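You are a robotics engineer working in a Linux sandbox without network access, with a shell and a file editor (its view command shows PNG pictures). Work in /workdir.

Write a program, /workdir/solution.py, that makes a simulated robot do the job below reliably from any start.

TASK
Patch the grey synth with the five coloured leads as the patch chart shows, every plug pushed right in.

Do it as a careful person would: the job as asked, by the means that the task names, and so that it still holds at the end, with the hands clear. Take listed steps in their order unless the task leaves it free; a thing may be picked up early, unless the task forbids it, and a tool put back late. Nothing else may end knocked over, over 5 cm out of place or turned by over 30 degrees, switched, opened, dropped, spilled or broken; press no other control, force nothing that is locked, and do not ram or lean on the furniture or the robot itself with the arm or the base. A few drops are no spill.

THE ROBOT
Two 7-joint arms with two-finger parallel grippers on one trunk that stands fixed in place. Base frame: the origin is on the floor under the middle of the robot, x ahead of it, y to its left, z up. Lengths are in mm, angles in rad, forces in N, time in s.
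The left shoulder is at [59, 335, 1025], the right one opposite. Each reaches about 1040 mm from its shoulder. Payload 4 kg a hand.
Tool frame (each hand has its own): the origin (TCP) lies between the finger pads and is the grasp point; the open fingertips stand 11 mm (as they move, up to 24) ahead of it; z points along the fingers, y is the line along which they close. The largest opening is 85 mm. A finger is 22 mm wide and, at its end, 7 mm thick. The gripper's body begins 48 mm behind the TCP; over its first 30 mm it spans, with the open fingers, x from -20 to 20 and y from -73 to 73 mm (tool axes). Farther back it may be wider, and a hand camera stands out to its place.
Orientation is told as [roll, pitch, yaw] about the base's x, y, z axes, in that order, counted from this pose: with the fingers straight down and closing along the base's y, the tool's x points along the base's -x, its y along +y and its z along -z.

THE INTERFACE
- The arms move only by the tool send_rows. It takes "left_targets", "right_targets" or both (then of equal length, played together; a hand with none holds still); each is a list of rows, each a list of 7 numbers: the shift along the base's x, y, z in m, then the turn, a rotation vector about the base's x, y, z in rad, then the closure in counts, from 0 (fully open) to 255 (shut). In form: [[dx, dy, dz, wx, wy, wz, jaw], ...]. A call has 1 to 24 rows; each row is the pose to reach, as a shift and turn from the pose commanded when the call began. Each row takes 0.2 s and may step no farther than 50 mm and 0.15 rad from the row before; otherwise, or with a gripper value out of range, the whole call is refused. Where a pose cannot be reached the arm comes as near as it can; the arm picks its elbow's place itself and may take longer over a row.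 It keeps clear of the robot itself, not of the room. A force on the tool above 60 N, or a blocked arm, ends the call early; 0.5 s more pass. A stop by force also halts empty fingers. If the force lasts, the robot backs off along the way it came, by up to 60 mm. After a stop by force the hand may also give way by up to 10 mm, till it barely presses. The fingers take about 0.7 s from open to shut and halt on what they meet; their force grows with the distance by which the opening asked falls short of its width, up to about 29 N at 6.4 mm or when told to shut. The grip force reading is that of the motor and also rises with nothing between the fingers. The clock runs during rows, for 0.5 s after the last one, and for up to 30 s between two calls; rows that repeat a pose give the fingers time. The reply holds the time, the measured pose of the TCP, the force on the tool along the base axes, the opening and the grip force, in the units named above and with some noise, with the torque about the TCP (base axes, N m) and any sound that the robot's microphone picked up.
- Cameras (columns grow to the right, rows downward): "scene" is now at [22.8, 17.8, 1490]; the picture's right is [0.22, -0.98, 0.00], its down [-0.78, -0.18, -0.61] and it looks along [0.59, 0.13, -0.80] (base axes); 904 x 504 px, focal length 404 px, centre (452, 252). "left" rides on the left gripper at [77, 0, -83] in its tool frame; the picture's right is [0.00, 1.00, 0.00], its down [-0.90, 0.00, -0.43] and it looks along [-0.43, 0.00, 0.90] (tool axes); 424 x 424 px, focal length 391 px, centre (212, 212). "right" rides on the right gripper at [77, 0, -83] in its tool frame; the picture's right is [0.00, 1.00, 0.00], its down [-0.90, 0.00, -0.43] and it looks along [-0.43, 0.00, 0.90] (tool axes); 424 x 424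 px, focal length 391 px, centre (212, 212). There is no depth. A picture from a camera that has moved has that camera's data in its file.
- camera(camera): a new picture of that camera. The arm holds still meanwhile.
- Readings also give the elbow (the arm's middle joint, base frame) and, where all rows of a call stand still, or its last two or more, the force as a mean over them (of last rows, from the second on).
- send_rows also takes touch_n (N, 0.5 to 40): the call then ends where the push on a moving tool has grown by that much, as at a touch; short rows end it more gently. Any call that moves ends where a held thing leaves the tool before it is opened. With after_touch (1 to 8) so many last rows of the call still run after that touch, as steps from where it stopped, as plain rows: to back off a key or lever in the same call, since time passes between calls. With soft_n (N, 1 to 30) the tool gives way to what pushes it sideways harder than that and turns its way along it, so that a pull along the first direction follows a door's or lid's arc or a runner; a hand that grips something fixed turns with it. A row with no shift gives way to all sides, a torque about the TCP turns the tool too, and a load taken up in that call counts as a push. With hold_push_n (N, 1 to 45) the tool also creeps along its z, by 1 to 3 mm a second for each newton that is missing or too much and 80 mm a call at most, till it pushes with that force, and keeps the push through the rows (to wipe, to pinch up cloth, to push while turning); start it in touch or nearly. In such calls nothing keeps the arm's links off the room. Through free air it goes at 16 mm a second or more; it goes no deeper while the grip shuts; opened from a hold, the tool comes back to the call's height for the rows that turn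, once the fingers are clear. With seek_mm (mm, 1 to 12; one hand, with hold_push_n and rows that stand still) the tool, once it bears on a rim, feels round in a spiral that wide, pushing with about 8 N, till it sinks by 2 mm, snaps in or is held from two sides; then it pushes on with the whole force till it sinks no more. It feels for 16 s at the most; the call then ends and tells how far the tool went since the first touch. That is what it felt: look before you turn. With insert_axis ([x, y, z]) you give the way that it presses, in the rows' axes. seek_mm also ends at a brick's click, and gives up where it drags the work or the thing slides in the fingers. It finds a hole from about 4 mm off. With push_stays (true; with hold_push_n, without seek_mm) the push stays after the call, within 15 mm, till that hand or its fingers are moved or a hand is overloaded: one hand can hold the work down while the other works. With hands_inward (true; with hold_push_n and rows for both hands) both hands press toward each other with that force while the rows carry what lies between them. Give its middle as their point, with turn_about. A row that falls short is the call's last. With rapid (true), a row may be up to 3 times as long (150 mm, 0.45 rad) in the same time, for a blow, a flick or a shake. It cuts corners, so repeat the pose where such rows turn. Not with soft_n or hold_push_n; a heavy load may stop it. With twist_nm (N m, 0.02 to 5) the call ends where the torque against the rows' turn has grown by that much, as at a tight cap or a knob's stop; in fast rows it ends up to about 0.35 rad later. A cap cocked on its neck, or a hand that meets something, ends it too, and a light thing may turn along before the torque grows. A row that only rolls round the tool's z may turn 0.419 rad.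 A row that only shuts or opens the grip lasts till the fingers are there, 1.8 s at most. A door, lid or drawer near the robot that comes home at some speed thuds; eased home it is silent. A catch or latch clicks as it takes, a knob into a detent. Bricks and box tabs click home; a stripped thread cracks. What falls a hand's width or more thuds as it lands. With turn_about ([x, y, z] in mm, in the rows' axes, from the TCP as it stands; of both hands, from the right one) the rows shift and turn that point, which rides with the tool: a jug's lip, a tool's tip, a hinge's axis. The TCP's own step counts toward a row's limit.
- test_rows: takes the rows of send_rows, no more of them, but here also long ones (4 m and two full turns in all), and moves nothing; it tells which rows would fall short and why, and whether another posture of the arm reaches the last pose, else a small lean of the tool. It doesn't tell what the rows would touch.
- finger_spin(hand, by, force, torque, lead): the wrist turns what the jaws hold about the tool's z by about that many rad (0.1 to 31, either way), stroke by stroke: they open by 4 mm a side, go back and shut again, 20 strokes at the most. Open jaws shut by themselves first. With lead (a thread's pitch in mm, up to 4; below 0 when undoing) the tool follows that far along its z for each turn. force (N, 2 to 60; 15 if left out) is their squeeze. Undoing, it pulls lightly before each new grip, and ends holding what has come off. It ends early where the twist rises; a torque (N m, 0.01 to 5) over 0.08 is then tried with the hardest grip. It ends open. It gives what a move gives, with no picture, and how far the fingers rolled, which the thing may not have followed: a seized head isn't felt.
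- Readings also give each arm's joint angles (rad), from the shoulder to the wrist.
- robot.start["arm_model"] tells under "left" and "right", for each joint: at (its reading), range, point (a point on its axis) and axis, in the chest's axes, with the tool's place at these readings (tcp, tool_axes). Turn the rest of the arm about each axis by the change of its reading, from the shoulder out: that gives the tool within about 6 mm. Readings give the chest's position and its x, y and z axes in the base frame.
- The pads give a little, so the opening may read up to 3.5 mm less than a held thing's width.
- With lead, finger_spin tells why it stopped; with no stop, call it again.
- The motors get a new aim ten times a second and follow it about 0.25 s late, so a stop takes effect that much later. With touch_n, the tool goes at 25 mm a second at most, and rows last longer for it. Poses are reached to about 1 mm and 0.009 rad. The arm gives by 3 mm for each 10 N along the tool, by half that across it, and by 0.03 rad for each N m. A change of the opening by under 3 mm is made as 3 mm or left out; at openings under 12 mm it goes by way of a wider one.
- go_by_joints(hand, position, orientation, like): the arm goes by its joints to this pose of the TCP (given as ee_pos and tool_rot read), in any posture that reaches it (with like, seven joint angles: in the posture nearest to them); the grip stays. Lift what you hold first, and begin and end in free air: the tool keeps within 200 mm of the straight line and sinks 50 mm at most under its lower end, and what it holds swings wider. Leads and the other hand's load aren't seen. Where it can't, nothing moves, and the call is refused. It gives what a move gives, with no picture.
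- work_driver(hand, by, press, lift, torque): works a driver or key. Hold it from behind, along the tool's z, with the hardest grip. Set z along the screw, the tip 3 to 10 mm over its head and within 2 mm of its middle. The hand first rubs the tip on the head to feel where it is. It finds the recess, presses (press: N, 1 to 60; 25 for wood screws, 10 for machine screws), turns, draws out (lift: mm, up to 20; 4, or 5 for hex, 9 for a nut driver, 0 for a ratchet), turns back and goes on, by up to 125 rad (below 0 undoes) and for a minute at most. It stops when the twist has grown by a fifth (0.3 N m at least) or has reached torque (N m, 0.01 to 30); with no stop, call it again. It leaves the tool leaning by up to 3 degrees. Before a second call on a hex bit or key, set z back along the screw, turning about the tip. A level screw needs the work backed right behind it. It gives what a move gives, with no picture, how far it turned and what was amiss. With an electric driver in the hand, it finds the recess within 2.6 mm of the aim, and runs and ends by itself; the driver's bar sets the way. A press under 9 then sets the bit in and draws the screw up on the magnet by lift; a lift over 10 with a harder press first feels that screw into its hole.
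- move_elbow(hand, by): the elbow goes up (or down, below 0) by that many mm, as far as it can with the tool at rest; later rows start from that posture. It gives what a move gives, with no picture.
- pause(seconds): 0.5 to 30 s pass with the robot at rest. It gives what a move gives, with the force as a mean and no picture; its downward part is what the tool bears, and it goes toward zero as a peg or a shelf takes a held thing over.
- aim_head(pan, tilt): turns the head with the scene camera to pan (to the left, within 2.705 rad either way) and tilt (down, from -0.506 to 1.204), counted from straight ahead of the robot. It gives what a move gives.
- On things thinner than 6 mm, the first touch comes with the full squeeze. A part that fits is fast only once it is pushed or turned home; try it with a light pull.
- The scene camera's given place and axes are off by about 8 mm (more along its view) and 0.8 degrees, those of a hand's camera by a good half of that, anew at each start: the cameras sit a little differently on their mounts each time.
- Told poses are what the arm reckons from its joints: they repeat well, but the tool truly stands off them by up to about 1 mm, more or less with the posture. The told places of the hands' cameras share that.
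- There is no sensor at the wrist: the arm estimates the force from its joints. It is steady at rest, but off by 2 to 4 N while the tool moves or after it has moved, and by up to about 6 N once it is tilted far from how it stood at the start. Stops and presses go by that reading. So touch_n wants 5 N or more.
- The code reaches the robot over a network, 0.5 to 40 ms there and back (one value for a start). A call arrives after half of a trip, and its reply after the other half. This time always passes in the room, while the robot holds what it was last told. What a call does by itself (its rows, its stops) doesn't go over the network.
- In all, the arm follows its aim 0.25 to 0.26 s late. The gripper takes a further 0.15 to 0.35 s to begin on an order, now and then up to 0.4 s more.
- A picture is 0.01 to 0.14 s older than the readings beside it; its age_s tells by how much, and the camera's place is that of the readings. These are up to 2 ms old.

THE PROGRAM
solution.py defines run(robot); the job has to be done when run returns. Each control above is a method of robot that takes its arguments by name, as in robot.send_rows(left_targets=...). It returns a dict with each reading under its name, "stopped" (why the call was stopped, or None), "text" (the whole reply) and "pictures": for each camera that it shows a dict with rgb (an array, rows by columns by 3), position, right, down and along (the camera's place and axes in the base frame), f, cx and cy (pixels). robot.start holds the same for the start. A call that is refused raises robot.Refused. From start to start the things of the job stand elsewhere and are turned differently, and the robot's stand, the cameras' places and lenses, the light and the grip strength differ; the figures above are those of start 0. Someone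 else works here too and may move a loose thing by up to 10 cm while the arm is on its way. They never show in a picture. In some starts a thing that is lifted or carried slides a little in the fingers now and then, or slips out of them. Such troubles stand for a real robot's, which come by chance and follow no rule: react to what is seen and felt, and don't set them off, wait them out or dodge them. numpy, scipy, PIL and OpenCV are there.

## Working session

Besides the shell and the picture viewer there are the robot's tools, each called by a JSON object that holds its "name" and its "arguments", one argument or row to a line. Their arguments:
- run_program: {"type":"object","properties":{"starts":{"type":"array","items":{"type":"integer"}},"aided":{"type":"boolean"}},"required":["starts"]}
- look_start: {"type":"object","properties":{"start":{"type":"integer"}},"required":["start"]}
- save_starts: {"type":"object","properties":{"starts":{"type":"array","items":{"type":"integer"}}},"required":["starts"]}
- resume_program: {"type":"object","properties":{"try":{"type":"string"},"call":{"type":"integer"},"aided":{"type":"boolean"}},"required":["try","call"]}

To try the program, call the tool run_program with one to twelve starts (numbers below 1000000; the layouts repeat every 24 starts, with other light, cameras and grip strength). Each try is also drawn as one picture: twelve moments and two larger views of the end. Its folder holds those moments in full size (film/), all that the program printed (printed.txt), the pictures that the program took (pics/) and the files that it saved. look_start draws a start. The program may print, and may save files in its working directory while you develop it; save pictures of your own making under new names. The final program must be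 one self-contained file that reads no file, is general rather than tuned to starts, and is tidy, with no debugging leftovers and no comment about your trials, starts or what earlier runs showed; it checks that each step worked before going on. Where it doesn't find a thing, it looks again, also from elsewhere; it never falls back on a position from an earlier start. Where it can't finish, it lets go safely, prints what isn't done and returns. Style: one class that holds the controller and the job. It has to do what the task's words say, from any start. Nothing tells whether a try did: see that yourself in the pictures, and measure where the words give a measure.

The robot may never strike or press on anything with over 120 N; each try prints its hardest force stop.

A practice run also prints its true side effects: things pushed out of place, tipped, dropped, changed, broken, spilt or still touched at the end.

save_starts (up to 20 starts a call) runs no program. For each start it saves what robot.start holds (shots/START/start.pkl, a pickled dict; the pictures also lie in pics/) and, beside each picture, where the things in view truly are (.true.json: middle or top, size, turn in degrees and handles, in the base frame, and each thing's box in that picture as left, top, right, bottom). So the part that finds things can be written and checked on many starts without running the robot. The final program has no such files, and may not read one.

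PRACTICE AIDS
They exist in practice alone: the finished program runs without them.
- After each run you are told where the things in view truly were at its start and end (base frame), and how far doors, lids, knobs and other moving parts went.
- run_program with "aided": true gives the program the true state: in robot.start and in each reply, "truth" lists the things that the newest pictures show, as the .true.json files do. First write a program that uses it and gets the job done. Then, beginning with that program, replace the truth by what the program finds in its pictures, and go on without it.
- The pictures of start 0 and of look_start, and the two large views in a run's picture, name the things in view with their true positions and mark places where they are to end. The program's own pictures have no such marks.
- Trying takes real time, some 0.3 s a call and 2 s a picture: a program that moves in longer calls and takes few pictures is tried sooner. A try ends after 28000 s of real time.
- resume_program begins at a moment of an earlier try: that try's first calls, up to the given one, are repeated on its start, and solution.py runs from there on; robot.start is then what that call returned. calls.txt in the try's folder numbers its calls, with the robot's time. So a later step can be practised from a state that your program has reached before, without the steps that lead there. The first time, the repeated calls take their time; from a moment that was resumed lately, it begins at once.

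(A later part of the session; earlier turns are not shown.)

```bash
cd /workdir && cat src/e_plan.py
```

```text
    # ------------------------------------------------------------------ choosing the next plug

    def collides(self, pose, jacks=()):
        """Whether a hand pose is out of reach or meets something, with plugs in these jacks as well."""
        axes = hand_axes(*pose[3:])
        if np.linalg.norm(pose[:3] + axes @ WRIST - SHOULDER) > WRIST_REACH or abs(pose[3]) > 2.3:
            return True
        points = pose[:3] + self.outline @ axes.T
        u, d, h = self.local(points).T
        hit = (np.abs(u) < SYNTH_HALF_WIDTH + 4) & (d < 5) & (d > -SYNTH_DEPTH - 4) & (h < SYNTH_HEIGHT + 4)
        for jack in (*self.filled, *jacks):
            hit |= (np.abs(u - JACKS[jack, 0]) < 12) & (d > 0) & (d < 42) & (h < JACKS[jack, 2] + 9)
        hit |= (h < 85) & (self.read_map(self.map.layers['foreign'], points) > 0.5)
        return hit.any() or points[:, 1].max() > self.wall - 6

    def grasp_for(self, pose, grips=GRIPS, jacks=()):
        """The first of the grips that the hand can take at a pose (x, y, yaw); None if it can take none."""
        return next((grasp for grip in grips if not self.collides(grasp := table_grasp(pose, *grip), jacks)), None)

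    @staticmethod
    def clearance(pose, points, own=False):
        """The distance from the axis of a plug at that pose to the nearest of the points on a lead."""
        along, aside = relative(points, pose)
        distance = np.hypot(along - np.clip(along, -10, 15), aside)
        itself = (np.abs(aside) < 4) & (along > 10) & (along < PIN_TIP + 4)
        if own:
            itself |= (along < BARREL_FRONT + 4) & (np.abs(aside) < 9.5 + 0.6 * np.maximum(-20 - along, 0))
        return distance[~itself].min(initial=100)

    def room_at(self, plug, colours=COLOURS):
        return min(self.clearance(plug.pose, self.mapped_points(colour), colour == plug.colour) for colour in colours)

    def failures(self, colour, pose):
        """How often a lead has been tried for at that place."""
        return sum(other == colour and np.linalg.norm(place[:2] - pose[:2]) < 15 for other, place in self.attempts)

    def empty_jacks(self, colour):
        return [jack for jack in self.patch[colour] if jack not in self.filled]

    def on_table(self, *places):
        """The x and y of places (u, d)."""
        return self.at(np.c_[np.array(places, float), np.zeros(len(places))])[:, :2]

    def loop_shape(self, colour):
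        """Points below a lead once it has both its plugs in."""
        left, right = np.sort(JACKS[list(self.patch[colour]), 0])
        middle, half = (left + right) / 2, max(16, 0.27 * (right - left))
        depth = 166 - 0.0015 * (right - left) ** 2
        return polyline(*self.on_table((left, 0), (left, 45), (middle - half, depth - 35), (middle, depth),
                                       (middle + half, depth - 35), (right, 45), (right, 0)))

    def trailing_shape(self, jack, pose):
        """Where a loose plug at pose is drawn when the other one goes to a jack, and points below the lead then."""
        u = JACKS[jack, 0]
        anchor, socket, boot = self.on_table((u, 150), (u, 0), (u, 50))
        offset = pose[:2] + 10 * ahead(self.panel[2])[:2] - anchor
        place = anchor + offset * np.clip(np.linalg.norm(offset), 110, 205) / np.linalg.norm(offset)
        bend = self.on_table((u, 165))[0]
        bend = place + (bend - place) * 160 / np.linalg.norm(bend - place)
        yaw = heading(place - bend)
        return np.r_[place, yaw], polyline(socket, boot, bend, place + BARREL_FRONT * ahead(yaw)[:2])

    def stages(self, colour):
        """The states that a lead may pass through, its present one first, and the moves between them.

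        A move is (plug, jack, next state, cost); the cost is for a plug that is hard to get at and for
        a cord that would come to cross itself.
        """
        def move(pose, jack, stage, cost=0.0):
            cost += 0.8 * (self.grasp_for(pose) is None) + 0.2 * (self.grasp_for(pose, GRIPS[:1]) is None)
            return SimpleNamespace(colour=colour, pose=pose), jack, stage, cost
        empty = self.empty_jacks(colour)
        poses = [plug.pose for plug in self.loose_plugs(colour)]
        now = SimpleNamespace(points=self.mapped_points(colour), jacks=[], moves=[], doubt=3, begun=len(empty) == 1)
        stages = [now, SimpleNamespace(points=self.loop_shape(colour), jacks=empty, moves=[], doubt=7, begun=False)]
        for index, pose in enumerate(poses):
            for jack in empty:
                if len(poses) == 1:
                    now.moves.append(move(pose, jack, 1, len(empty) - 1))
                    continue
                other, last = poses[1 - index], sum(empty) - jack
                trailed, points = self.trailing_shape(jack, other)
                side = np.sign(relative(other[None], pose)[1][0])
                crossed = side * (JACKS[jack, 0] - self.local(np.r_[other[:2], 0])[0]) < 20
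                twisted = side * (JACKS[jack, 0] - JACKS[last, 0]) < 0
                now.moves.append(move(pose, jack, len(stages), 0.4 * crossed + 0.1 * twisted))
                stages.append(SimpleNamespace(points=points, jacks=[jack], moves=[move(trailed, last, 1, 0.02)],
                                              doubt=10, begun=True))
        return stages

    def stuck_plug(self):
        """A plug of a lead that the fingers can't get at and that no other step will free; None if there is none."""
        finished = [colour for colour in COLOURS if not self.empty_jacks(colour)]
        for colour in COLOURS:
            plugs = self.loose_plugs(colour)
            if all(self.grasp_for(plug.pose) is None or self.room_at(plug, [colour, *finished]) < ROOM - 6
                   for plug in plugs):
                for plug in plugs:
                    if self.failures(colour, plug.pose) < 2:
                        return plug
        return None

    def plan(self):
        """The plug and jack that begin the order in which plugs are least likely to lie under or beside other leads."""
        leads = [self.stages(colour) for colour in COLOURS]

        @cache
        def risk(lead, stage, index, other, other_stage):
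            mine, theirs = leads[lead][stage], leads[other][other_stage]
            pose = mine.moves[index][0].pose
            if theirs.jacks and self.grasp_for(pose, jacks=theirs.jacks) is None:
                return 1
            room = self.clearance(pose, theirs.points, other == lead)
            return 1 / (1 + np.exp((room - ROOM) / max(mine.doubt, theirs.doubt)))

        @cache
        def best(state):
            present = [stages[stage] for stages, stage in zip(leads, state)]
            filled = frozenset(self.filled).union(*(stage.jacks for stage in present))
            if any(lean_for(jack, filled) is None for jack in set(sum(self.patch.values(), ())) - filled):
                return np.inf, None
            options = []
            for lead, stage in enumerate(state):
                for index, (plug, jack, following, cost) in enumerate(present[lead].moves):
                    cost += max(risk(lead, stage, index, *other) for other in enumerate(state))
                    cost *= 1 + 0.08 * len(filled)
                    cost += 0.2 * bool(lean_for(jack, filled)) + 0.08 * sum(other.begun for other in present)
                    if not any(state):
                        cost += 0.5 * max(self.failures(plug.colour, plug.pose) - 1, 0) - (plug.colour == self.freed)
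                    options.append((cost + best((*state[:lead], following, *state[lead + 1:]))[0], (plug, jack)))
            return min(options, key=lambda option: option[0], default=(0, None))
        cost, step = best((0,) * len(leads))
        self.note('plan cost', round(cost, 2))
        return step if cost < np.inf else None

    def pinches(self, plug):
        """Where the fingers have room on a plug's cord: the grasp, its cost, the cord up to it, and what else lies about."""
        cord = self.trace_cord(plug)
        points = {colour: self.mapped_points(colour) for colour in COLOURS}
        own = points.pop(plug.colour)
        for index, pinch in list(enumerate(cord))[3:]:
            leg = np.r_[polyline(plug.pose + 15 * ahead(plug.pose[2]), cord[0]), cord[:index + 6]]
            fixed = np.concatenate([own[np.linalg.norm(own[:, None] - leg[:, :2], axis=2).min(1) > 8], *points.values()])
            along, aside = relative(fixed, pinch)
            room = np.hypot(np.maximum(np.abs(along) - 4, 0), aside).min(initial=100)
            seen = self.read_map(self.map.layers[plug.colour], pinch[None])[0] > 0.4
            grasp = self.grasp_for(pinch + np.pi * UP * (np.cos(pinch[2]) < -0.2), CORD_GRIPS)
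            if seen and grasp is not None and pinch[0] > self.edge + 10 and room > 12 - self.failures(plug.colour, plug.pose):
                cost = 0.01 * index + 0.5 * grasp[5] + max(0, 24 - room) / 30 + max(0, 17 - room) / 4
                yield grasp, cost + self.failures(plug.colour, grasp), cord[:index + 1], fixed

    def plan_drag(self, plug):
        """The hand's poses that pinch the cord of a plug that is hard to get at and draw it free; None if none do."""
        others = [colour for colour in COLOURS if colour != plug.colour]
        cords, loops = (np.concatenate([*map(shape, others)]) for shape in (self.mapped_points, self.loop_shape))
        seated = [JACKS[jack, 0] for jack in self.patch[plug.colour] if jack in self.filled]
        options = []
        for grasp, price, cord, fixed in self.pinches(plug):
            pinch, rest = cord[-1], LEAD_LENGTH + 2 * BOOT_END - 5 * len(cord)
            chain = np.array([pinch, *cord[:-8][18::100], plug.pose])[:, :2]
            for direction, distance in grid(np.arange(0, 2 * np.pi, np.pi / 8), (45, 80, 120)):
                target = pinch[:2] + distance * ahead(direction)[:2]
                shapes = drawn_along(chain, target)
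                turns = np.unwrap(heading(shapes[:, 1] - shapes[:, 0]))
                path = np.c_[shapes[:, 0], grasp[3] + turns - turns[0]]
                end = np.r_[shapes[-1, -1], heading(shapes[-1, -1] - shapes[-1, -2])]
                pulled = np.linalg.norm((end - plug.pose)[:2])
                if np.cos(direction - pinch[2]) > 0.3 or pulled < 15 or min(target[0], end[0] - 30) < self.edge + 15:
                    continue
                cost = price + 0.001 * distance + 1 / (1 + np.exp((self.clearance(end, fixed) - ROOM - 5) / 8))
                cost += 0.25 * (self.clearance(end, loops) < ROOM + 5) + max(0, NEAREST - min(target[0], end[0])) / 100
                cost += 0.4 * (min(self.clearance(pose, cords) for pose in path) < 12)
                if self.grasp_for(end) is None:
                    cost += 2.5 - 0.01 * pulled
                for u in seated:
                    boot, anchor = self.on_table((u, 40), (u, 150))
                    cost += 10 * (np.linalg.norm(target - boot) > max(0.78 * rest, np.linalg.norm(pinch[:2] - boot)))
                    cost += 0.004 * abs(np.linalg.norm(end[:2] - anchor) - 150) + max(0, 110 - rest) / 60
                options.append((cost, grasp[5], path, end))
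        for cost, tilt, path, end in sorted(options, key=lambda option: option[0]):
            poses = np.array([table_grasp(pose, tilt, dict(CORD_GRIPS)[tilt]) for pose in path])
            if cost < 10 and not any(map(self.collides, poses)):
                self.note('drag plan', round(cost, 2), 'pinch', self.uv(path[0]), tilt, 'to', self.uv(path[-1]), 'plug to', self.uv(end))
                return poses[::3]
        return None
```

```bash
cd /workdir && cat src/f_act.py
```

```text
    # ------------------------------------------------------------------ handling a plug

    def look_closely(self, place, grasp, *then):
        """Maps the table afresh from straight above a place, ready to go through a grasp and the poses then."""
        view, = self.look_from((*place[:2], TABLE + 230, grasp[3], 0.35), then=(grasp, *then))
        self.draw_map(view, fresh=0.3)

    def grip(self, grasp, jaw):
        """Comes down on a grasp pose and shuts the fingers. Gives their opening; None if something is in the way."""
        self.set_jaw(jaw)
        over = grasp + np.r_[20 * UP, 0, 0, 0]
        if not self.travel(np.r_[over[:2], self.pose()[2], over[3:]], over, step=20, rest=2):
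            return None
        self.settle(over)
        before = self.force()
        arrived = self.travel(grasp, step=6, rest=2)
        self.note('down', self.pose() - grasp, self.force() - before)
        if not arrived or (self.force() - before)[2] > 6 or self.pose()[2] > grasp[2] + 1.8:
            return None
        self.set_jaw(SHUT)
        return self.set_jaw(SHUT)

    def let_go(self):
        """Opens the fingers a little and leaves the way they point, till the hand is high over everything."""
        if self.jaw == SHUT:
            self.set_jaw(FOR_PLUG)
            self.set_jaw(FOR_PLUG)
        for _ in range(3):
            here = self.pose()
            away = here + np.r_[-self.tool()[1][:, 2] * np.clip(TABLE + 135 - here[2], 0, 110), 0, 0, 0]
            if self.travel(away, np.r_[away[:2], max(here[2], TABLE + 190), here[3], 0, here[5]], step=25):
                return

    def carry(self, *stops, point=TCP):
        """Like travel, but slowly and minding the force, lest something that has caught shift the synth."""
        for index, stop in enumerate(stops, 1):
            self.travel(stop, point=point, step=15, rest=2 * (index == len(stops)), touch_n=SNAG_FORCE)
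            if (self.state['stopped'] or self.state['left_grip_width'] < 1
                    or np.linalg.norm((self.pose(point) - stop)[:3]) > 6):
                self.note('   stalled', self.force(), self.state['left_grip_width'])
                return False
        return True

    def drag(self, plug):
        """Draws a plug by its cord to where the fingers have room for it."""
        poses = self.plan_drag(plug)
        if poses is not None:
            self.look_closely(poses[0], *poses)
            poses = self.plan_drag(self.found_again(plug) or plug)
        if poses is None:
            return
        self.attempts.append((plug.colour, poses[0]))
        width = self.grip(poses[0], FOR_CORD)
        self.note('pinch', width)
        if width and self.carry(*poses + np.r_[14 * UP, 0, 0, 0]):
            self.travel(poses[-1] + np.r_[3 * UP, 0, 0, 0], step=6)
            self.freed = plug.colour
        self.let_go()

    def found_again(self, plug):
        near = [other for other in self.loose_plugs(plug.colour) if np.linalg.norm((other.pose - plug.pose)[:2]) < 12]
        return near[0] if near else None

    def route(self, start, jack):
        """The poses by which a plug is taken from a hand pose at the table to where its jack can be seen."""
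        u, d, _ = self.local(start[:3])
        way = [np.r_[start[:2], TABLE + CARRY_HEIGHT, start[3:]]]
        if d < 30:
            way.append(np.r_[self.at([u, 50, CARRY_HEIGHT]), start[3:]])
        return [*way, np.r_[self.at([JACKS[jack, 0], 50, CARRY_HEIGHT + 10]), self.panel[2], 0, 0.61]]

    def transfer(self, plug, grasp, jack):
        """Takes a plug from the table to a jack and pushes it home; if that fails, puts it back."""
        width = self.grip(grasp, FOR_PLUG)
        self.note('shut', width)
        if width is None or abs(width - 2 * PLUG_RADIUS) > 2:
            return False
        hold = held(plug.pose, self.pose())
        start = self.pose(hold.tip)
        way = self.route(start, jack)
        if self.carry(*way, point=hold.tip):
            self.checked = self.follow_panel(self.look())
            self.note('front', self.checked, 'tilt', round(hold.tilt, 2), 'width', self.state['left_grip_width'])
            if self.checked and self.insert(hold, jack):
                return True
        self.put_back(start, way[:-1], hold.tip)
        return False

    def put_back(self, start, way, tip):
        here = self.pose(tip)
        if self.state['left_grip_width'] < PLUG_RADIUS:
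            return
        over = way[::-1] if np.linalg.norm(here[:2] - start[:2]) > 15 else []
        rise = [np.r_[here[:2], TABLE + CARRY_HEIGHT, here[3:]]] if over else []
        self.travel(*rise, *over, start + np.r_[20 * UP, 0, 0, 0], point=tip, step=15)
        self.carry(start + np.r_[4 * UP, 0, 0, 0], point=tip)

    def lean_at(self, jack):
        return lean_for(jack, frozenset(self.filled))

    def jack_axes(self, jack):
        """The directions into a jack, and to the right and up as the hand leans there."""
        return hand_axes(self.panel[2], self.lean_at(jack), 0) * [1, 1, -1]

    def jack_pose(self, jack, tilt, *offset):
        """The hand's pose, told for the pin's tip, at an offset along a jack's axes."""
        place = self.at(JACKS[jack]) + np.median(self.offsets, 0) + self.jack_axes(jack) @ offset
        return np.r_[place, self.panel[2], self.lean_at(jack), tilt]

    def depth(self, tip, jack):
        return (self.pose(tip)[:3] - self.at(JACKS[jack])) @ ahead(self.panel[2])

    def push_home(self, tip, jack, pushed, unloaded):
        """Pushes a plug on from the depth commanded so far, and eases off. Tells whether it snapped in."""
        forward, _, up = self.jack_axes(jack).T
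        way, snapped = forward + 0.08 * up, False
        for target in (max(pushed, 12), 19, 22, 25, 28, 31):
            self.nudge((target - pushed) * way)
            pushed = target
            self.note(' push', pushed, (self.pose(tip)[:3] - self.at(JACKS[jack])) @ self.jack_axes(jack), self.force() - unloaded)
            depth = self.depth(tip, jack)
            snapped = self.heard('snap') and depth > PIN_LENGTH - 4
            if snapped or not 7.3 < depth < PIN_LENGTH + 4 or (unloaded - self.force()) @ forward > PUSH_FORCE:
                break
        self.nudge((depth + 1 - pushed) * way, step=4)
        return snapped

    def insert(self, hold, jack):
        """Feels for the jack with the pin and pushes the plug home; else ends clear of the panel.

        If the pin finds the mouth but jams there, the plug dips in the fingers, and the hand tilts to make up for it.
        """
        forward, _, up = self.jack_axes(jack).T
        tip, found = hold.tip, False
        over = self.jack_pose(jack, hold.tilt, -18, 0, max(25, 85 - JACKS[jack, 2]))
        if self.carry(over, self.jack_pose(jack, hold.tilt, -12, 0, 0), point=tip):
            trials = [(0, *offset) for offset in PROBES]
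            while trials and self.state['left_grip_width'] > PLUG_RADIUS:
                dip, right, high = trials.pop(0)
                aim = self.jack_pose(jack, hold.tilt + dip, -4, right, high)
                self.travel(aim, point=tip, step=3, rest=2)
                if not self.settle(aim, tip):
                    self.note('   unsettled', self.pose(tip) - aim)
                    break
                unloaded = self.force()
                self.nudge(11 * forward)
                self.note(' probe', right, high, dip, (self.pose(tip)[:3] - self.at(JACKS[jack])) @ self.jack_axes(jack), self.force() - unloaded, 'roll', round(aim[4], 2))
                if self.depth(tip, jack) < 3.3:
                    self.nudge(-11 * forward, step=4)
                    continue
                offset = self.pose(tip)[:3] - self.at(JACKS[jack]) - self.depth(tip, jack) * forward + SAG * up
                shift = offset - np.median(self.offsets, 0)
                if not found:
                    found, tip = True, tip - shift @ self.tool()[1]
                    trials = [(dip, 0, 0) for dip in sorted(DIPS, key=lambda dip: abs(dip - shift @ up / PIN_LENGTH))]
                if self.push_home(tip, jack, 7, unloaded):
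                    self.offsets.append(offset)
                    return True
                self.nudge(-(self.depth(tip, jack) + 8) * forward, step=4)
            self.travel(self.jack_pose(jack, hold.tilt, -14, 0, 0), point=tip, step=4)
        self.travel(over, point=tip, step=12)
        return False

    def press_in(self, jack, out):
        """Grips a plug that stands out of its jack and pushes it home."""
        tip = held(np.zeros(3), table_grasp(np.zeros(3), *GRIPS[0])).tip
        high, over, on = (self.jack_pose(jack, GRIPS[0][0], PIN_LENGTH - out, 0, height) for height in (130, 50, 0))
        self.prepare(high, on)
        self.jaw = FOR_PLUG
        if self.travel(high, over, point=tip, step=25) and self.carry(on, point=tip):
            unloaded = self.force()
            self.set_jaw(SHUT)
            self.set_jaw(SHUT)
            self.push_home(tip, jack, PIN_LENGTH - out, unloaded)
        self.let_go()

    # ------------------------------------------------------------------ the job

    def inspect(self):
        """How far each plug stands out of its jack, NaN if it is gone; None if the synth had to be found anew."""
        stations = np.array([-110, 0, 125])
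        views = self.look_from(*[(*self.at([u, 110, 215]), self.panel[2], 0.78) for u in stations])
        if not self.follow_panel(*views):
            self.find_panel()
            return None
        outs = {}
        for jack, colour in self.filled.items():
            view = views[np.abs(stations - JACKS[jack, 0]).argmin()]
            middle = self.at(JACKS[jack] + [0, BARREL_FRONT, 0])
            outs[jack] = -self.barrel_shifts(view, colour, middle, ahead(self.panel[2]))[1]
        self.note('inspect', *(f'{self.filled[jack][0]}{jack}:{out:.1f}' for jack, out in outs.items()))
        return outs

    def check_panel(self):
        """Sees that the synth is in place and its plugs are in, more strictly after the pop of one coming out."""
        outs = self.inspect()
        if outs is None:
            return
        self.checked, limit, self.popped = True, 2.5 if self.popped else 6, False
        for jack, out in outs.items():
            if np.isnan(out):
                del self.filled[jack]
            elif out > limit and self.lean_at(jack) is None:
                raise RuntimeError(f'the {self.filled[jack]} plug stands out and cannot be got at')
            elif out > limit:
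                self.press_in(jack, out)
                self.checked = False

    def place(self, plug, jack):
        """Takes a plug to its jack or, if the fingers have no room for it, draws it to where they have."""
        grasp, self.freed = self.grasp_for(plug.pose), None
        self.note('==', plug.colour, jack, self.uv(plug.pose), 'room', round(self.room_at(plug)))
        if jack is not None and grasp is not None:
            self.look_closely(plug.pose, grasp, *self.route(grasp, jack), self.jack_pose(jack, grasp[5], -20, 0, 20))
            plug = self.found_again(plug)
            if plug is None:
                self.note('not found again')
                return
            self.note('close', self.uv(plug.pose), round(plug.score, 2), 'room', round(self.room_at(plug)))
            grasp = self.grasp_for(plug.pose)
        if jack is None or grasp is None or self.room_at(plug) < ROOM - 2 * self.failures(plug.colour, plug.pose):
            self.drag(plug)
            return
        if self.transfer(plug, grasp, jack):
            self.filled[jack] = plug.colour
            self.checked &= len(self.filled) < 2 * len(COLOURS)
        self.let_go()

    def next_step(self):
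        """The plug to deal with next and its jack, which is None if it only has to be freed."""
        stuck = None if self.freed else self.stuck_plug()
        return (stuck, None) if stuck else self.plan()

    def patch_all(self):
        self.clear_the_stage()
        self.patch = self.find_patch(self.find_panel())
        self.note('panel', self.panel, self.mount, len(self.sightings), 'wall', round(self.wall), 'edge', round(self.edge), self.patch)
        searches = 0
        for _ in range(ROUNDS):
            if self.popped or not self.checked:
                self.check_panel()
            elif len(self.filled) == 2 * len(COLOURS):
                return
            elif not self.survey(*SURVEYS[searches % len(SURVEYS)]):
                self.note('no jacks seen')
                self.checked, searches = False, searches + 1
            elif (step := self.next_step()) is None:
                searches += 1
                if searches > len(SURVEYS):
                    raise RuntimeError('no more plugs were found that can be put in')
            else:
                self.place(*step)
                searches = 0
                self.attempts.append((step[0].colour, step[0].pose))
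        raise RuntimeError('too many attempts failed')

    def run(self):
        try:
            self.patch_all()
        except (RuntimeError, self.robot.Refused) as trouble:
            open_leads = [colour for colour in COLOURS if list(self.filled.values()).count(colour) < 2]
            print(f'Not done: {trouble}. Leads not patched: {", ".join(open_leads) or "none"}.')
        self.let_go()
        self.travel(HOME)


def run(robot):
    Patcher(robot).run()
```

```bash
cd /workdir && cat src/c_see.py
```

```text
    # ------------------------------------------------------------------ pictures

    def look(self, camera='left'):
        """A new picture, with its colour cast taken out."""
        picture = self.robot.camera(camera=camera)['pictures'][camera]
        rgb = np.asarray(picture['rgb'], np.float32)
        grey = rgb.mean(2)
        neutral = (grey > 40) & (grey < 235) & (np.ptp(rgb, axis=2) < 0.25 * grey)
        if neutral.sum() > 500:
            rgb = rgb / np.median(rgb[neutral] / grey[neutral][:, None], 0)
        return SimpleNamespace(
            rgb=cv2.GaussianBlur(rgb, (0, 0), 0.6), on_hand=camera == 'left', tool=self.tool(),
            place=np.array(picture['position'], float), f=picture['f'],
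            axes=np.array([picture['right'], picture['down'], picture['along']], float).T,
            centre=np.array([picture['cx'], picture['cy']]) - 0.5)

    def look_from(self, *stations, then=()):
        """Pictures with the hand's camera at each station (x, y, z, yaw, tilt), ready to go through the poses then."""
        poses = [np.r_[place - hand_axes(yaw, 0, tilt) @ LENS, yaw, 0, tilt] for *place, yaw, tilt in stations]
        self.prepare(*poses, *then)
        views = []
        for pose in poses:
            if views:
                self.prepare(pose)
            self.jaw = OPEN
            self.travel(pose, rest=3)
            views.append(self.look())
        return views

    def project(self, view, points):
        seen = (points - view.place) @ view.axes
        if view.on_hand:
            seen = (seen - self.mount[:3]) @ Rotation.from_rotvec(self.mount[3:]).as_matrix()
        return view.centre + view.f * seen[..., :2] / np.maximum(seen[..., 2:], 1)

    # ------------------------------------------------------------------ the synth

    def at(self, places):
        """Base coordinates of places (u, d, h)."""
        x, y, yaw = self.panel
        return [x, y, TABLE] + np.asarray(places, float) @ [ahead(yaw - np.pi / 2), -ahead(yaw), UP]

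    def local(self, points):
        """The places (u, d, h) of points in base coordinates."""
        x, y, yaw = self.panel
        return (np.asarray(points, float) - [x, y, TABLE]) @ np.transpose([ahead(yaw - np.pi / 2), -ahead(yaw), UP])

    def best_pose(self, view, parts, poses):
        """The pose (x, y, yaw) at which a model fits a view best, and its score.

        Each part is a set of points (ahead, left, height), an image and the weight of its mean at these points.
        """
        scores = np.concatenate([
            sum(weight * sample(image, self.project(view, placed(points + TABLE * UP, some))).mean(1)
                for points, image, weight in parts)
            for some in np.array_split(poses, 1 + len(poses) // 10000)])
        return poses[scores.argmax()], scores.max()

    def match_synth(self, view, poses):
        """Fits a grey box with brown cheeks to a view, starting from the best of the poses given."""
        red, green, blue = cv2.split(view.rgb)
        warm = (red - blue) / (red + blue + 20)
        brown = np.clip(warm / 0.2, 0, 1) * np.clip((red - green) / (red + green + 20) / 0.08, 0, 1)
        cheeks = np.r_[grid(np.linspace(5, 90, 7), (-154, 154), [100]), grid([-1], (-154, 154), np.linspace(10, 90, 7))]
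        beside = np.r_[grid((15, 45, 80), (-140, 140), [97]), grid([0], (-140, 140), (20, 50, 80))]
        lid = grid((8, 30, 88), np.linspace(-135, 135, 10), [97])
        parts = (cheeks, brown, 1), (beside, brown, -0.7), (lid, np.clip(-warm / 0.06, -1, 1), 0.4)
        rough, _ = self.best_pose(view, parts, poses)
        return self.best_pose(view, parts, rough + grid(span(16, 2), span(8, 1), span(0.1, 0.01)))

    def read_chart(self, view):
        """Which jacks the chart's drawing of the panel joins by each colour; None if it doesn't read clearly."""
        def drawn(places):
            down = CHART_SCALE * (JACKS[0, 2] - places[:, 2])
            return np.c_[-down * np.sin(CHART_LEAN), -CHART_SCALE * places[:, 0], CHART_HEIGHT - down * np.cos(CHART_LEAN)]
        fits, _, saturation = tints(view.rgb)
        grey = view.rgb.mean(2)
        light = grey / cv2.medianBlur(np.clip(grey, 1, 255).astype(np.uint8), 41)
        marked = np.maximum.reduce([*fits.values(), np.clip(2.2 - 2.5 * light, 0, 1)])
        bluish = np.clip((view.rgb[..., 2] - view.rgb[..., 0]) / (grey + 10) / 0.15, 0, 1) * (1 - marked)
        dots = np.concatenate([JACKS + [u, 0, h] for u, h in ((0, 0), (3, 0), (-3, 0), (0, 3), (0, -3))])
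        band, paper = grid((-138, -104, 124, 138), [0], (68, 82)), grid((-138, -124, 104, 140), [0], (30, 44))
        parts = ((drawn(dots), marked, 1), (drawn(JACKS + [19, 0, 0]), marked, -0.5),
                 (drawn(band), bluish, 0.4), (drawn(paper), bluish, -0.4))
        rough, _ = self.best_pose(view, parts, grid(np.arange(780, 1060, 8), np.arange(-100, 480, 6), span(0.42, 0.06)))
        pose, score = self.best_pose(view, parts, rough + grid(span(12, 2), span(6, 1), span(0.06, 0.015)))
        pixels = self.project(view, placed(drawn(dots) + TABLE * UP, pose)[0])
        fits['white'] = np.clip(2.5 * light - 1.6, 0, 1) * (saturation < 0.2)
        patch = {}
        for colour, fit in fits.items():
            rows = sample(fit, pixels).reshape(-1, 2, len(JACKS) // 2).mean(0)
            second, first = np.sort(rows)[:, -2:].T
            if score < 0.7 or (first < 0.4).any() or (second > first / 2).any():
                return None
            patch[colour] = (int(rows[0].argmax()), int(rows[1].argmax()) + len(JACKS) // 2)
        self.chart = pose
        return patch if len(set(sum(patch.values(), ()))) == 2 * len(patch) else None

    def find_patch(self, overview):
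        """Reads the chart until two pictures agree."""
        self.chart = self.panel + [220, 0, 0]
        readings = [self.read_chart(overview)]
        for aside, back in ((0, 330), (-70, 340), (70, 340), (-140, 360), (140, 360), (0, 300)):
            station = (self.chart[0] - back, min(self.chart[1] + aside, self.wall - 120), TABLE + 430, 0, 1.05)
            patch = self.read_chart(*self.look_from(station))
            if patch and patch in readings:
                return patch
            readings.append(patch)
        raise RuntimeError('the chart could not be read')

    def find_edges(self, view):
        """The x of the bright table's front edge and the y of its left one, where the wall is."""
        def darkest_step(xs, ys, axis, inward):
            points = grid(xs, ys, [TABLE]).reshape(len(xs), len(ys), 3)
            inside, outside = (sample(light, self.project(view, points + way * np.array(inward))) for way in (1, -1))
            return np.median(inside - outside, 1 - axis).argmax()
        light = np.log(view.rgb.mean(2) + 5)
        xs, ys = np.arange(250, self.panel[0] - 150, 2), np.arange(self.panel[1] + 200, 700, 2)
        front = xs[darkest_step(xs, self.panel[1] + span(220, 10), 0, (7, 0, 0))]
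        return np.array([front, ys[darkest_step(front + np.arange(20, 400, 10), ys, 1, (0, -7, 0))]])

    def sight_jacks(self, view, reach=4):
        """Sightings of the empty jacks that show within reach of where they are expected."""
        across, step = span(7 + reach, 0.25), 0.25
        patch = grid(across, [0], across)
        ring = np.clip((np.hypot(*np.meshgrid(span(7, step), span(7, step))) - 5.5) / 0.8 + 0.5, 0, 1)
        grey, found = view.rgb.mean(2), []
        for jack in set(range(len(JACKS))) - set(self.filled):
            pixels = self.project(view, self.at(JACKS[jack] + patch))
            if pixels.min() < 0 or pixels.max() > len(grey) - 1:
                continue
            fit = cv2.matchTemplate(sample(grey, pixels).reshape(len(across), -1), ring.astype(np.float32),
                                    cv2.TM_CCOEFF_NORMED)
            best = np.unravel_index(fit.argmax(), fit.shape)
            if fit.max() > 0.7 and 0 < min(best) and max(best) < len(fit) - 1:
                u, h = np.array(ndimage.center_of_mass(np.maximum(fit - fit.max() + 0.04, 0))) * step - reach
                found.append((view, jack, self.project(view, self.at(JACKS[jack] + [u, 0, h]))))
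        return found

    def fit_panel(self):
        """Fits the panel's pose and the camera's seat to all sightings. Gives the usual miss in pixels."""
        def misses(values):
            self.panel, self.mount = values[:3], values[3:]
            jacks = self.at(JACKS)
            return np.concatenate([self.project(view, jacks[jack]) - pixel for view, jack, pixel in self.sightings]
                                  + [self.mount / ([8] * 3 + [0.016] * 3)])
        fit = least_squares(misses, np.r_[self.panel, self.mount], loss='soft_l1',
                            x_scale=[1, 1, 0.005] + [1] * 3 + [0.005] * 3)
        return np.median(np.abs(misses(fit.x)))

    def follow_panel(self, *views):
        """Takes up small shifts of the synth. Tells whether its jacks are still about where they were."""
        sightings, before = [sighting for view in views for sighting in self.sight_jacks(view, 5)], self.panel

        def misses(panel):
            self.panel = panel
            jacks = self.at(JACKS)
            return np.concatenate([self.project(view, jacks[jack]) - pixel for view, jack, pixel in sightings]
                                  + [(panel - before) / [4, 4, 0.006]])
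        fit = least_squares(misses, before, loss='soft_l1', x_scale=[1, 1, 0.005])
        return np.median(np.abs(misses(fit.x))) < 1.5 and len(sightings) >= len(views)

    def find_panel(self):
        """Finds the synth with the head camera, then measures its jacks with the hand's. Gives the head's view."""
        anywhere = grid(np.arange(480, 880, 10), np.arange(-200, 520, 5), span(0.7, 0.07))
        for pan, hand_y in ((0.25, 340), (0.05, 340), (0.4, -100)):
            aside = [360, hand_y, 1120, 0, 0, 0]
            self.prepare(aside)
            self.travel(aside)
            self.state = self.robot.aim_head(pan=pan, tilt=0.85)
            overview = self.look('scene')
            self.panel, score = self.match_synth(overview, anywhere)
            if score < 0.5:
                continue
            rough, corner = self.panel, self.find_edges(overview)
            self.edge, self.wall = corner
            view, = self.look_from((*self.at([0, 150, 340]), rough[2], 0.78))
            self.panel, _ = self.match_synth(view, rough + grid(span(40, 4), span(40, 3), span(0.16, 0.02)))
            self.sightings = self.sight_jacks(view, 9)
            if len(self.sightings) < 2:
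                continue
            self.fit_panel()
            for view in self.look_from(*[(*self.at([u, 110, 215]), self.panel[2] / 2 + turn, 0.78)
                                         for u, turn in ((-70, 0), (0, -0.5), (0, 0.5), (70, 0))]):
                self.sightings += self.sight_jacks(view, 7)
                miss = self.fit_panel()
            if miss < 1 and len(self.sightings) > 7:
                self.edge, self.wall = corner + (self.panel - rough)[:2]
                return overview
        raise RuntimeError('the synth was not found')

    def barrel_shifts(self, view, colour, middle, axis):
        """How far along the axis a barrel's front and back show off those of a plug at middle; NaN if unseen."""
        image = np.log(view.rgb.mean(2) + 5) if colour == 'white' else tints(view.rgb)[0][colour]
        side = np.cross(axis, middle - view.place)
        axes, shifts, found = np.array([axis, side / np.linalg.norm(side)]), span(12, 0.1), []
        for end, aside in ((BARREL_FRONT, 3.8), (BARREL_BACK, 4.7)):
            slant = abs((middle - view.place) @ axis + end) / np.linalg.norm(side)
            rim = end + np.sign(end) * slant * np.sqrt(PLUG_RADIUS ** 2 - aside ** 2)
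            points = middle + grid(rim + shifts, np.outer((-1, 1), aside + span(0.5, 0.5)).ravel()) @ axes
            profile = sample(image, self.project(view, points)).reshape(len(shifts), -1).mean(1)
            fall = ndimage.gaussian_filter1d(profile, 5, order=1, mode='nearest') * -np.sign(end)
            found.append(shifts[fall.argmax()] if fall.max() > 0.004 else np.nan)
        return np.array(found)
```

```bash
cd /workdir && cat src/d_map.py src/z_dbg.py maps.py
```

```text
    # ------------------------------------------------------------------ the leads on the table

    def read_map(self, layer, points):
        return sample(layer, points[..., :2] - self.map.corner)

    def draw_map(self, view, fresh=0.0):
        """Enters a view in the map where no view has looked more steeply down, and in a cone fresh wide."""
        pixels = self.project(view, self.map.points).astype(np.float32)
        rows, columns = (np.indices(view.rgb.shape[:2]) - view.centre[::-1, None, None]) / view.f
        clear = np.uint8((rows < 0.09) | (np.abs(columns) < 0.3))
        hidden = [grid((-161, 161), (3, -102), (0, 102))]
        hidden += [JACKS[jack] + grid((-8, 8), (0, 42), (-8, 8)) for jack in self.filled]
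        for box in hidden:
            cv2.fillConvexPoly(clear, cv2.convexHull(np.int32(self.project(view, self.at(box)).round())), 0)
        seen = cv2.remap(clear, pixels, None, cv2.INTER_NEAREST) > 0
        rgb = cv2.remap(view.rgb, pixels, None, cv2.INTER_LINEAR, borderMode=cv2.BORDER_REPLICATE)
        layers, hue, saturation = tints(rgb)
        layers['white'] = np.clip(3 - 10 * saturation, 0, 1) * bright_strips(
            rgb.mean(2), np.maximum.reduce([*layers.values()]), seen & (self.map.points[..., 0] > self.edge + 12))
        tan = np.uint8((saturation > 0.3) & (np.abs(hue - 28) < 13) & seen & (self.map.points[..., 0] > self.edge + 25))
        layers['foreign'] = cv2.dilate(cv2.erode(tan, np.ones((7, 7))), np.ones((35, 35)))
        slant = np.linalg.norm(self.map.points[..., :2] - view.place[:2], axis=2) / (view.place[2] - TABLE)
        better = seen & (slant < np.maximum(self.map.slant, fresh))
        self.map.slant[better] = slant[better]
        for name, layer in layers.items():
            self.map.layers.setdefault(name, np.zeros(seen.shape, np.float32))[better] = layer[better]

    def survey(self, apart, out, height):
        """Maps the table round the synth, a pixel to the mm. Tells whether the synth is where it was."""
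        corner = np.round(self.panel[:2]) - [400, 450]
        x, y = np.meshgrid(np.arange(620) + corner[0], np.arange(900) + corner[1])
        self.map = SimpleNamespace(corner=corner, layers={}, slant=np.full(x.shape, np.inf),
                                   points=np.dstack([x, y, np.full(x.shape, TABLE + PLUG_RADIUS)]))
        places = self.at([(-apart, out, height), (0, out + 30, height), (apart, out, height)])
        places[:, 1] = np.clip(places[:, 1], -150, self.wall - 110)
        views = self.look_from(*[(*place, 0, 0.52) for place in places[::1 if self.pose()[1] > self.panel[1] else -1]])
        for view in views:
            self.draw_map(view)
        return any(self.sight_jacks(view) for view in views)

    def match_plug(self, colour, poses):
        """How well a plug of that colour fits the map at each pose (x, y, yaw)."""
        barrel = grid(np.linspace(-15.5, 11.5, 10), (-4.5, -2, 0, 2, 4.5))
        tail = grid(np.arange(-40, -18, 3), [0])
        sides = grid(np.linspace(-15, 11, 8), (-7.5, 7.5))
        ends = np.r_[grid((14.5, 17, 21), (-4.5, -3, 3, 4.5)), grid((-19, -23, -27), (-6, 6))]
        return sum(weight * self.read_map(self.map.layers[colour], placed(points, poses)).mean(1)
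                   for points, weight in ((barrel, 0.75), (tail, 0.25), (sides, -0.4), (ends, -0.6)))

    def loose_plugs(self, colour):
        """The plugs of that colour that the map shows on the table."""
        thick = cv2.blur(self.map.layers[colour], (9, 9)) > 0.7
        thick &= cv2.blur(self.map.layers[colour], (35, 35)) < 0.62
        spots = self.map.points[::2, ::2, :2][thick[::2, ::2]]
        if not len(spots):
            return []
        poses = np.array([(x, y, yaw) for x, y in spots for yaw in np.arange(0, 2 * np.pi, np.pi / 15)])
        scores = np.concatenate([self.match_plug(colour, some) for some in np.array_split(poses, 1 + len(poses) // 9999)])
        plugs = []
        while len(plugs) < 2 - list(self.filled.values()).count(colour) and scores.max() > 0.35:
            pose = poses[scores.argmax()]
            for size in (1, 0.25):
                trials = pose + size * grid(span(3, 1), span(3, 1), span(0.16, 0.04))
                fits = self.match_plug(colour, trials)
                pose = trials[fits.argmax()]
            along, aside = relative(poses, pose)
            scores[(np.abs(along) < 25) & (np.abs(aside) < 9)] = 0
            if fits.max() > 0.5:
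                plugs.append(SimpleNamespace(colour=colour, pose=pose, score=fits.max()))
        return plugs

    def mapped_points(self, colour):
        """The x and y of points on the lead of that colour."""
        mask = cv2.morphologyEx(np.uint8(self.map.layers[colour] > 0.45), cv2.MORPH_OPEN, np.ones((2, 2)))
        _, labels, stats, _ = cv2.connectedComponentsWithStats(mask)
        solid = (mask > 0) & (stats[labels, cv2.CC_STAT_AREA] > 30) & (self.map.points[..., 0] > self.edge + 10)
        return self.map.points[::2, ::2, :2][solid[::2, ::2]]

    def trace_cord(self, plug):
        """Poses (x, y, yaw toward the plug) along the cord behind a plug, 5 mm apart."""
        crossing = 0.3 * np.maximum.reduce([self.map.layers[colour] for colour in COLOURS])
        layer = cv2.GaussianBlur(np.maximum(self.map.layers[plug.colour], crossing), (0, 0), 1.2)
        turns, feeler = span(0.45, 0.05), grid(np.arange(-18, 0, 3), [0])
        path = [plug.pose + BOOT_END * ahead(plug.pose[2])]
        while len(path) < 42:
            fits = self.read_map(layer, placed(feeler, path[-1] + np.outer(turns, UP))).mean(1) - 0.25 * np.abs(turns)
            if fits.max() < 0.12:
                break
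            yaw = path[-1][2] + turns[fits.argmax()]
            path.append(np.r_[path[-1][:2], yaw] - 5 * ahead(yaw))



import pickle as _pk, time as _tm, traceback as _tb
np.set_printoptions(precision=2, suppress=True, linewidth=220, legacy='1.25')
class _Robot:
    def __init__(s, r): s.r = r; s.start = r.start; s.Refused = r.Refused; s.n = 0; s.log = open('log.txt', 'w'); s.rec = []; s.truth = {}; s.state = None; s.t0 = _tm.time()
    def __getattr__(s, k):
        f = getattr(s.r, k)
        def g(**kw):
            r = f(**kw); s.n += 1
            extra = [l[:130] for l in r['text'].split('\n') if l != 'heard: snap' and any(w in l for w in ('heard', 'leant', 'short', 'block', 'left the', 'slid', 'could not'))]
            if extra or r.get('stopped'): print('   [%d]' % s.n, (r.get('stopped') or '')[:110], extra, file=s.log, flush=True)
            if 'left_ee_pos' in r: s.state = {a: b for a, b in r.items() if a not in ('pictures', 'truth')}
            if k == 'camera':
                s.truth = r.get('truth') or []
                s.rec.append(dict(n=s.n, cam=kw['camera'], pic={a: b for a, b in r['pictures'][kw['camera']].items() if a != 'rgb'}, truth=s.truth, state=s.state))
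            return r
        return g
class _Dbg(Patcher):
    def note(s, *a): print('[%d]' % s.robot.n, *a, file=s.robot.log, flush=True)
    def uv(s, p): return (*s.local([*p[:2], 0])[:2].round().astype(int).tolist(), round(np.degrees(nearest_turn(p[2] - s.panel[2], 0))))
    def next_step(s):
        s.note('loose', ' '.join(c[0].upper() + str(s.uv(p.pose)) for c in COLOURS for p in s.loose_plugs(c)))
        col = {'red': (255, 0, 0), 'green': (0, 255, 0), 'blue': (60, 60, 255), 'yellow': (255, 255, 0), 'white': (255, 255, 255), 'foreign': (90, 0, 90)}
        V = sum(s.map.layers[k][..., None] * np.array(col[k]) for k in col) + (s.map.slant < 9)[..., None] * 40
        cv2.imwrite('map%03d.png' % s.robot.n, np.clip(V, 0, 255).astype(np.uint8).transpose(1, 0, 2)[::-1, ::-1, ::-1])
        t = _tm.process_time(); r = Patcher.next_step(s); s.note('plan cost time', round(_tm.process_time() - t, 1)); return r
    def look(s, camera='left'):
        v = Patcher.look(s, camera); s.robot.rec[-1].update(panel=s.panel, mount=s.mount, filled=dict(s.filled), jaw=s.jaw, wall=s.wall, edge=s.edge)
        if s.jaw == SHUT:
            p, R = s.tool()
            for t in s.robot.truth:
                if t['name'].endswith('plug') and np.linalg.norm(t['centre'] - p) < 35: s.note('   true in hand', R.T @ (t['centre'] - p), t['yaw'], t['tilt'])
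        return v
    def travel(s, *a, **k):
        ok = Patcher.travel(s, *a, **k)
        if not ok and (s.state['stopped'] or k.get('rest', 1)): s.note('   NOT ARRIVED', np.array(a[-1]), s.pose(k.get('point', TCP)), np.array(s.state['left_joint angles']), s.state['left_elbow'])
        s.elbow = max(getattr(s, 'elbow', -999), s.state['left_elbow'][1] - s.wall) if s.chart is not None else -999
        return ok
def run(robot):
    r = _Robot(robot); p = _Dbg(r)
    try: p.run()
    except Exception: _tb.print_exc(file=r.log); print('EXC')
    p.note('end', p.state['time_s'], 'real', round(_tm.time() - r.t0), 'elbow', round(p.elbow), len(p.filled)); print('filled', len(p.filled), 'time', p.state['time_s'], 'attempts', len(p.attempts))
    _pk.dump(r.rec, open('rec.pkl', 'wb'))
import cv2,numpy as np,sys,glob,re
run=sys.argv[1]; ns=[int(a) for a in sys.argv[2:]]
fs=sorted(glob.glob(f'runs/{run}/map*.png'),key=lambda f:int(re.findall(r'map(\d+)',f)[0]))
log=open(f'runs/{run}/log.txt').read(); ims=[]
for f in fs:
    n=int(re.findall(r'map(\d+)',f)[0])
    if ns and not ns[0]<=n<=ns[1]: continue
    im=cv2.resize(cv2.imread(f)[170:560,120:780],None,fx=0.6,fy=0.6,interpolation=cv2.INTER_AREA)
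    m=re.search(rf'\[{n}\] == (\w+ \w+)',log)
    cv2.putText(im,f'{n} {m[1] if m else ""}',(3,14),0,0.5,(255,255,0),1); im[-1]=im[:,-1]=128; ims.append(im)
ims+= [ims[0]*0]*(-len(ims)%3)
cv2.imwrite('v/a.png',np.vstack([np.hstack(ims[i:i+3]) for i in range(0,len(ims),3)]))
```

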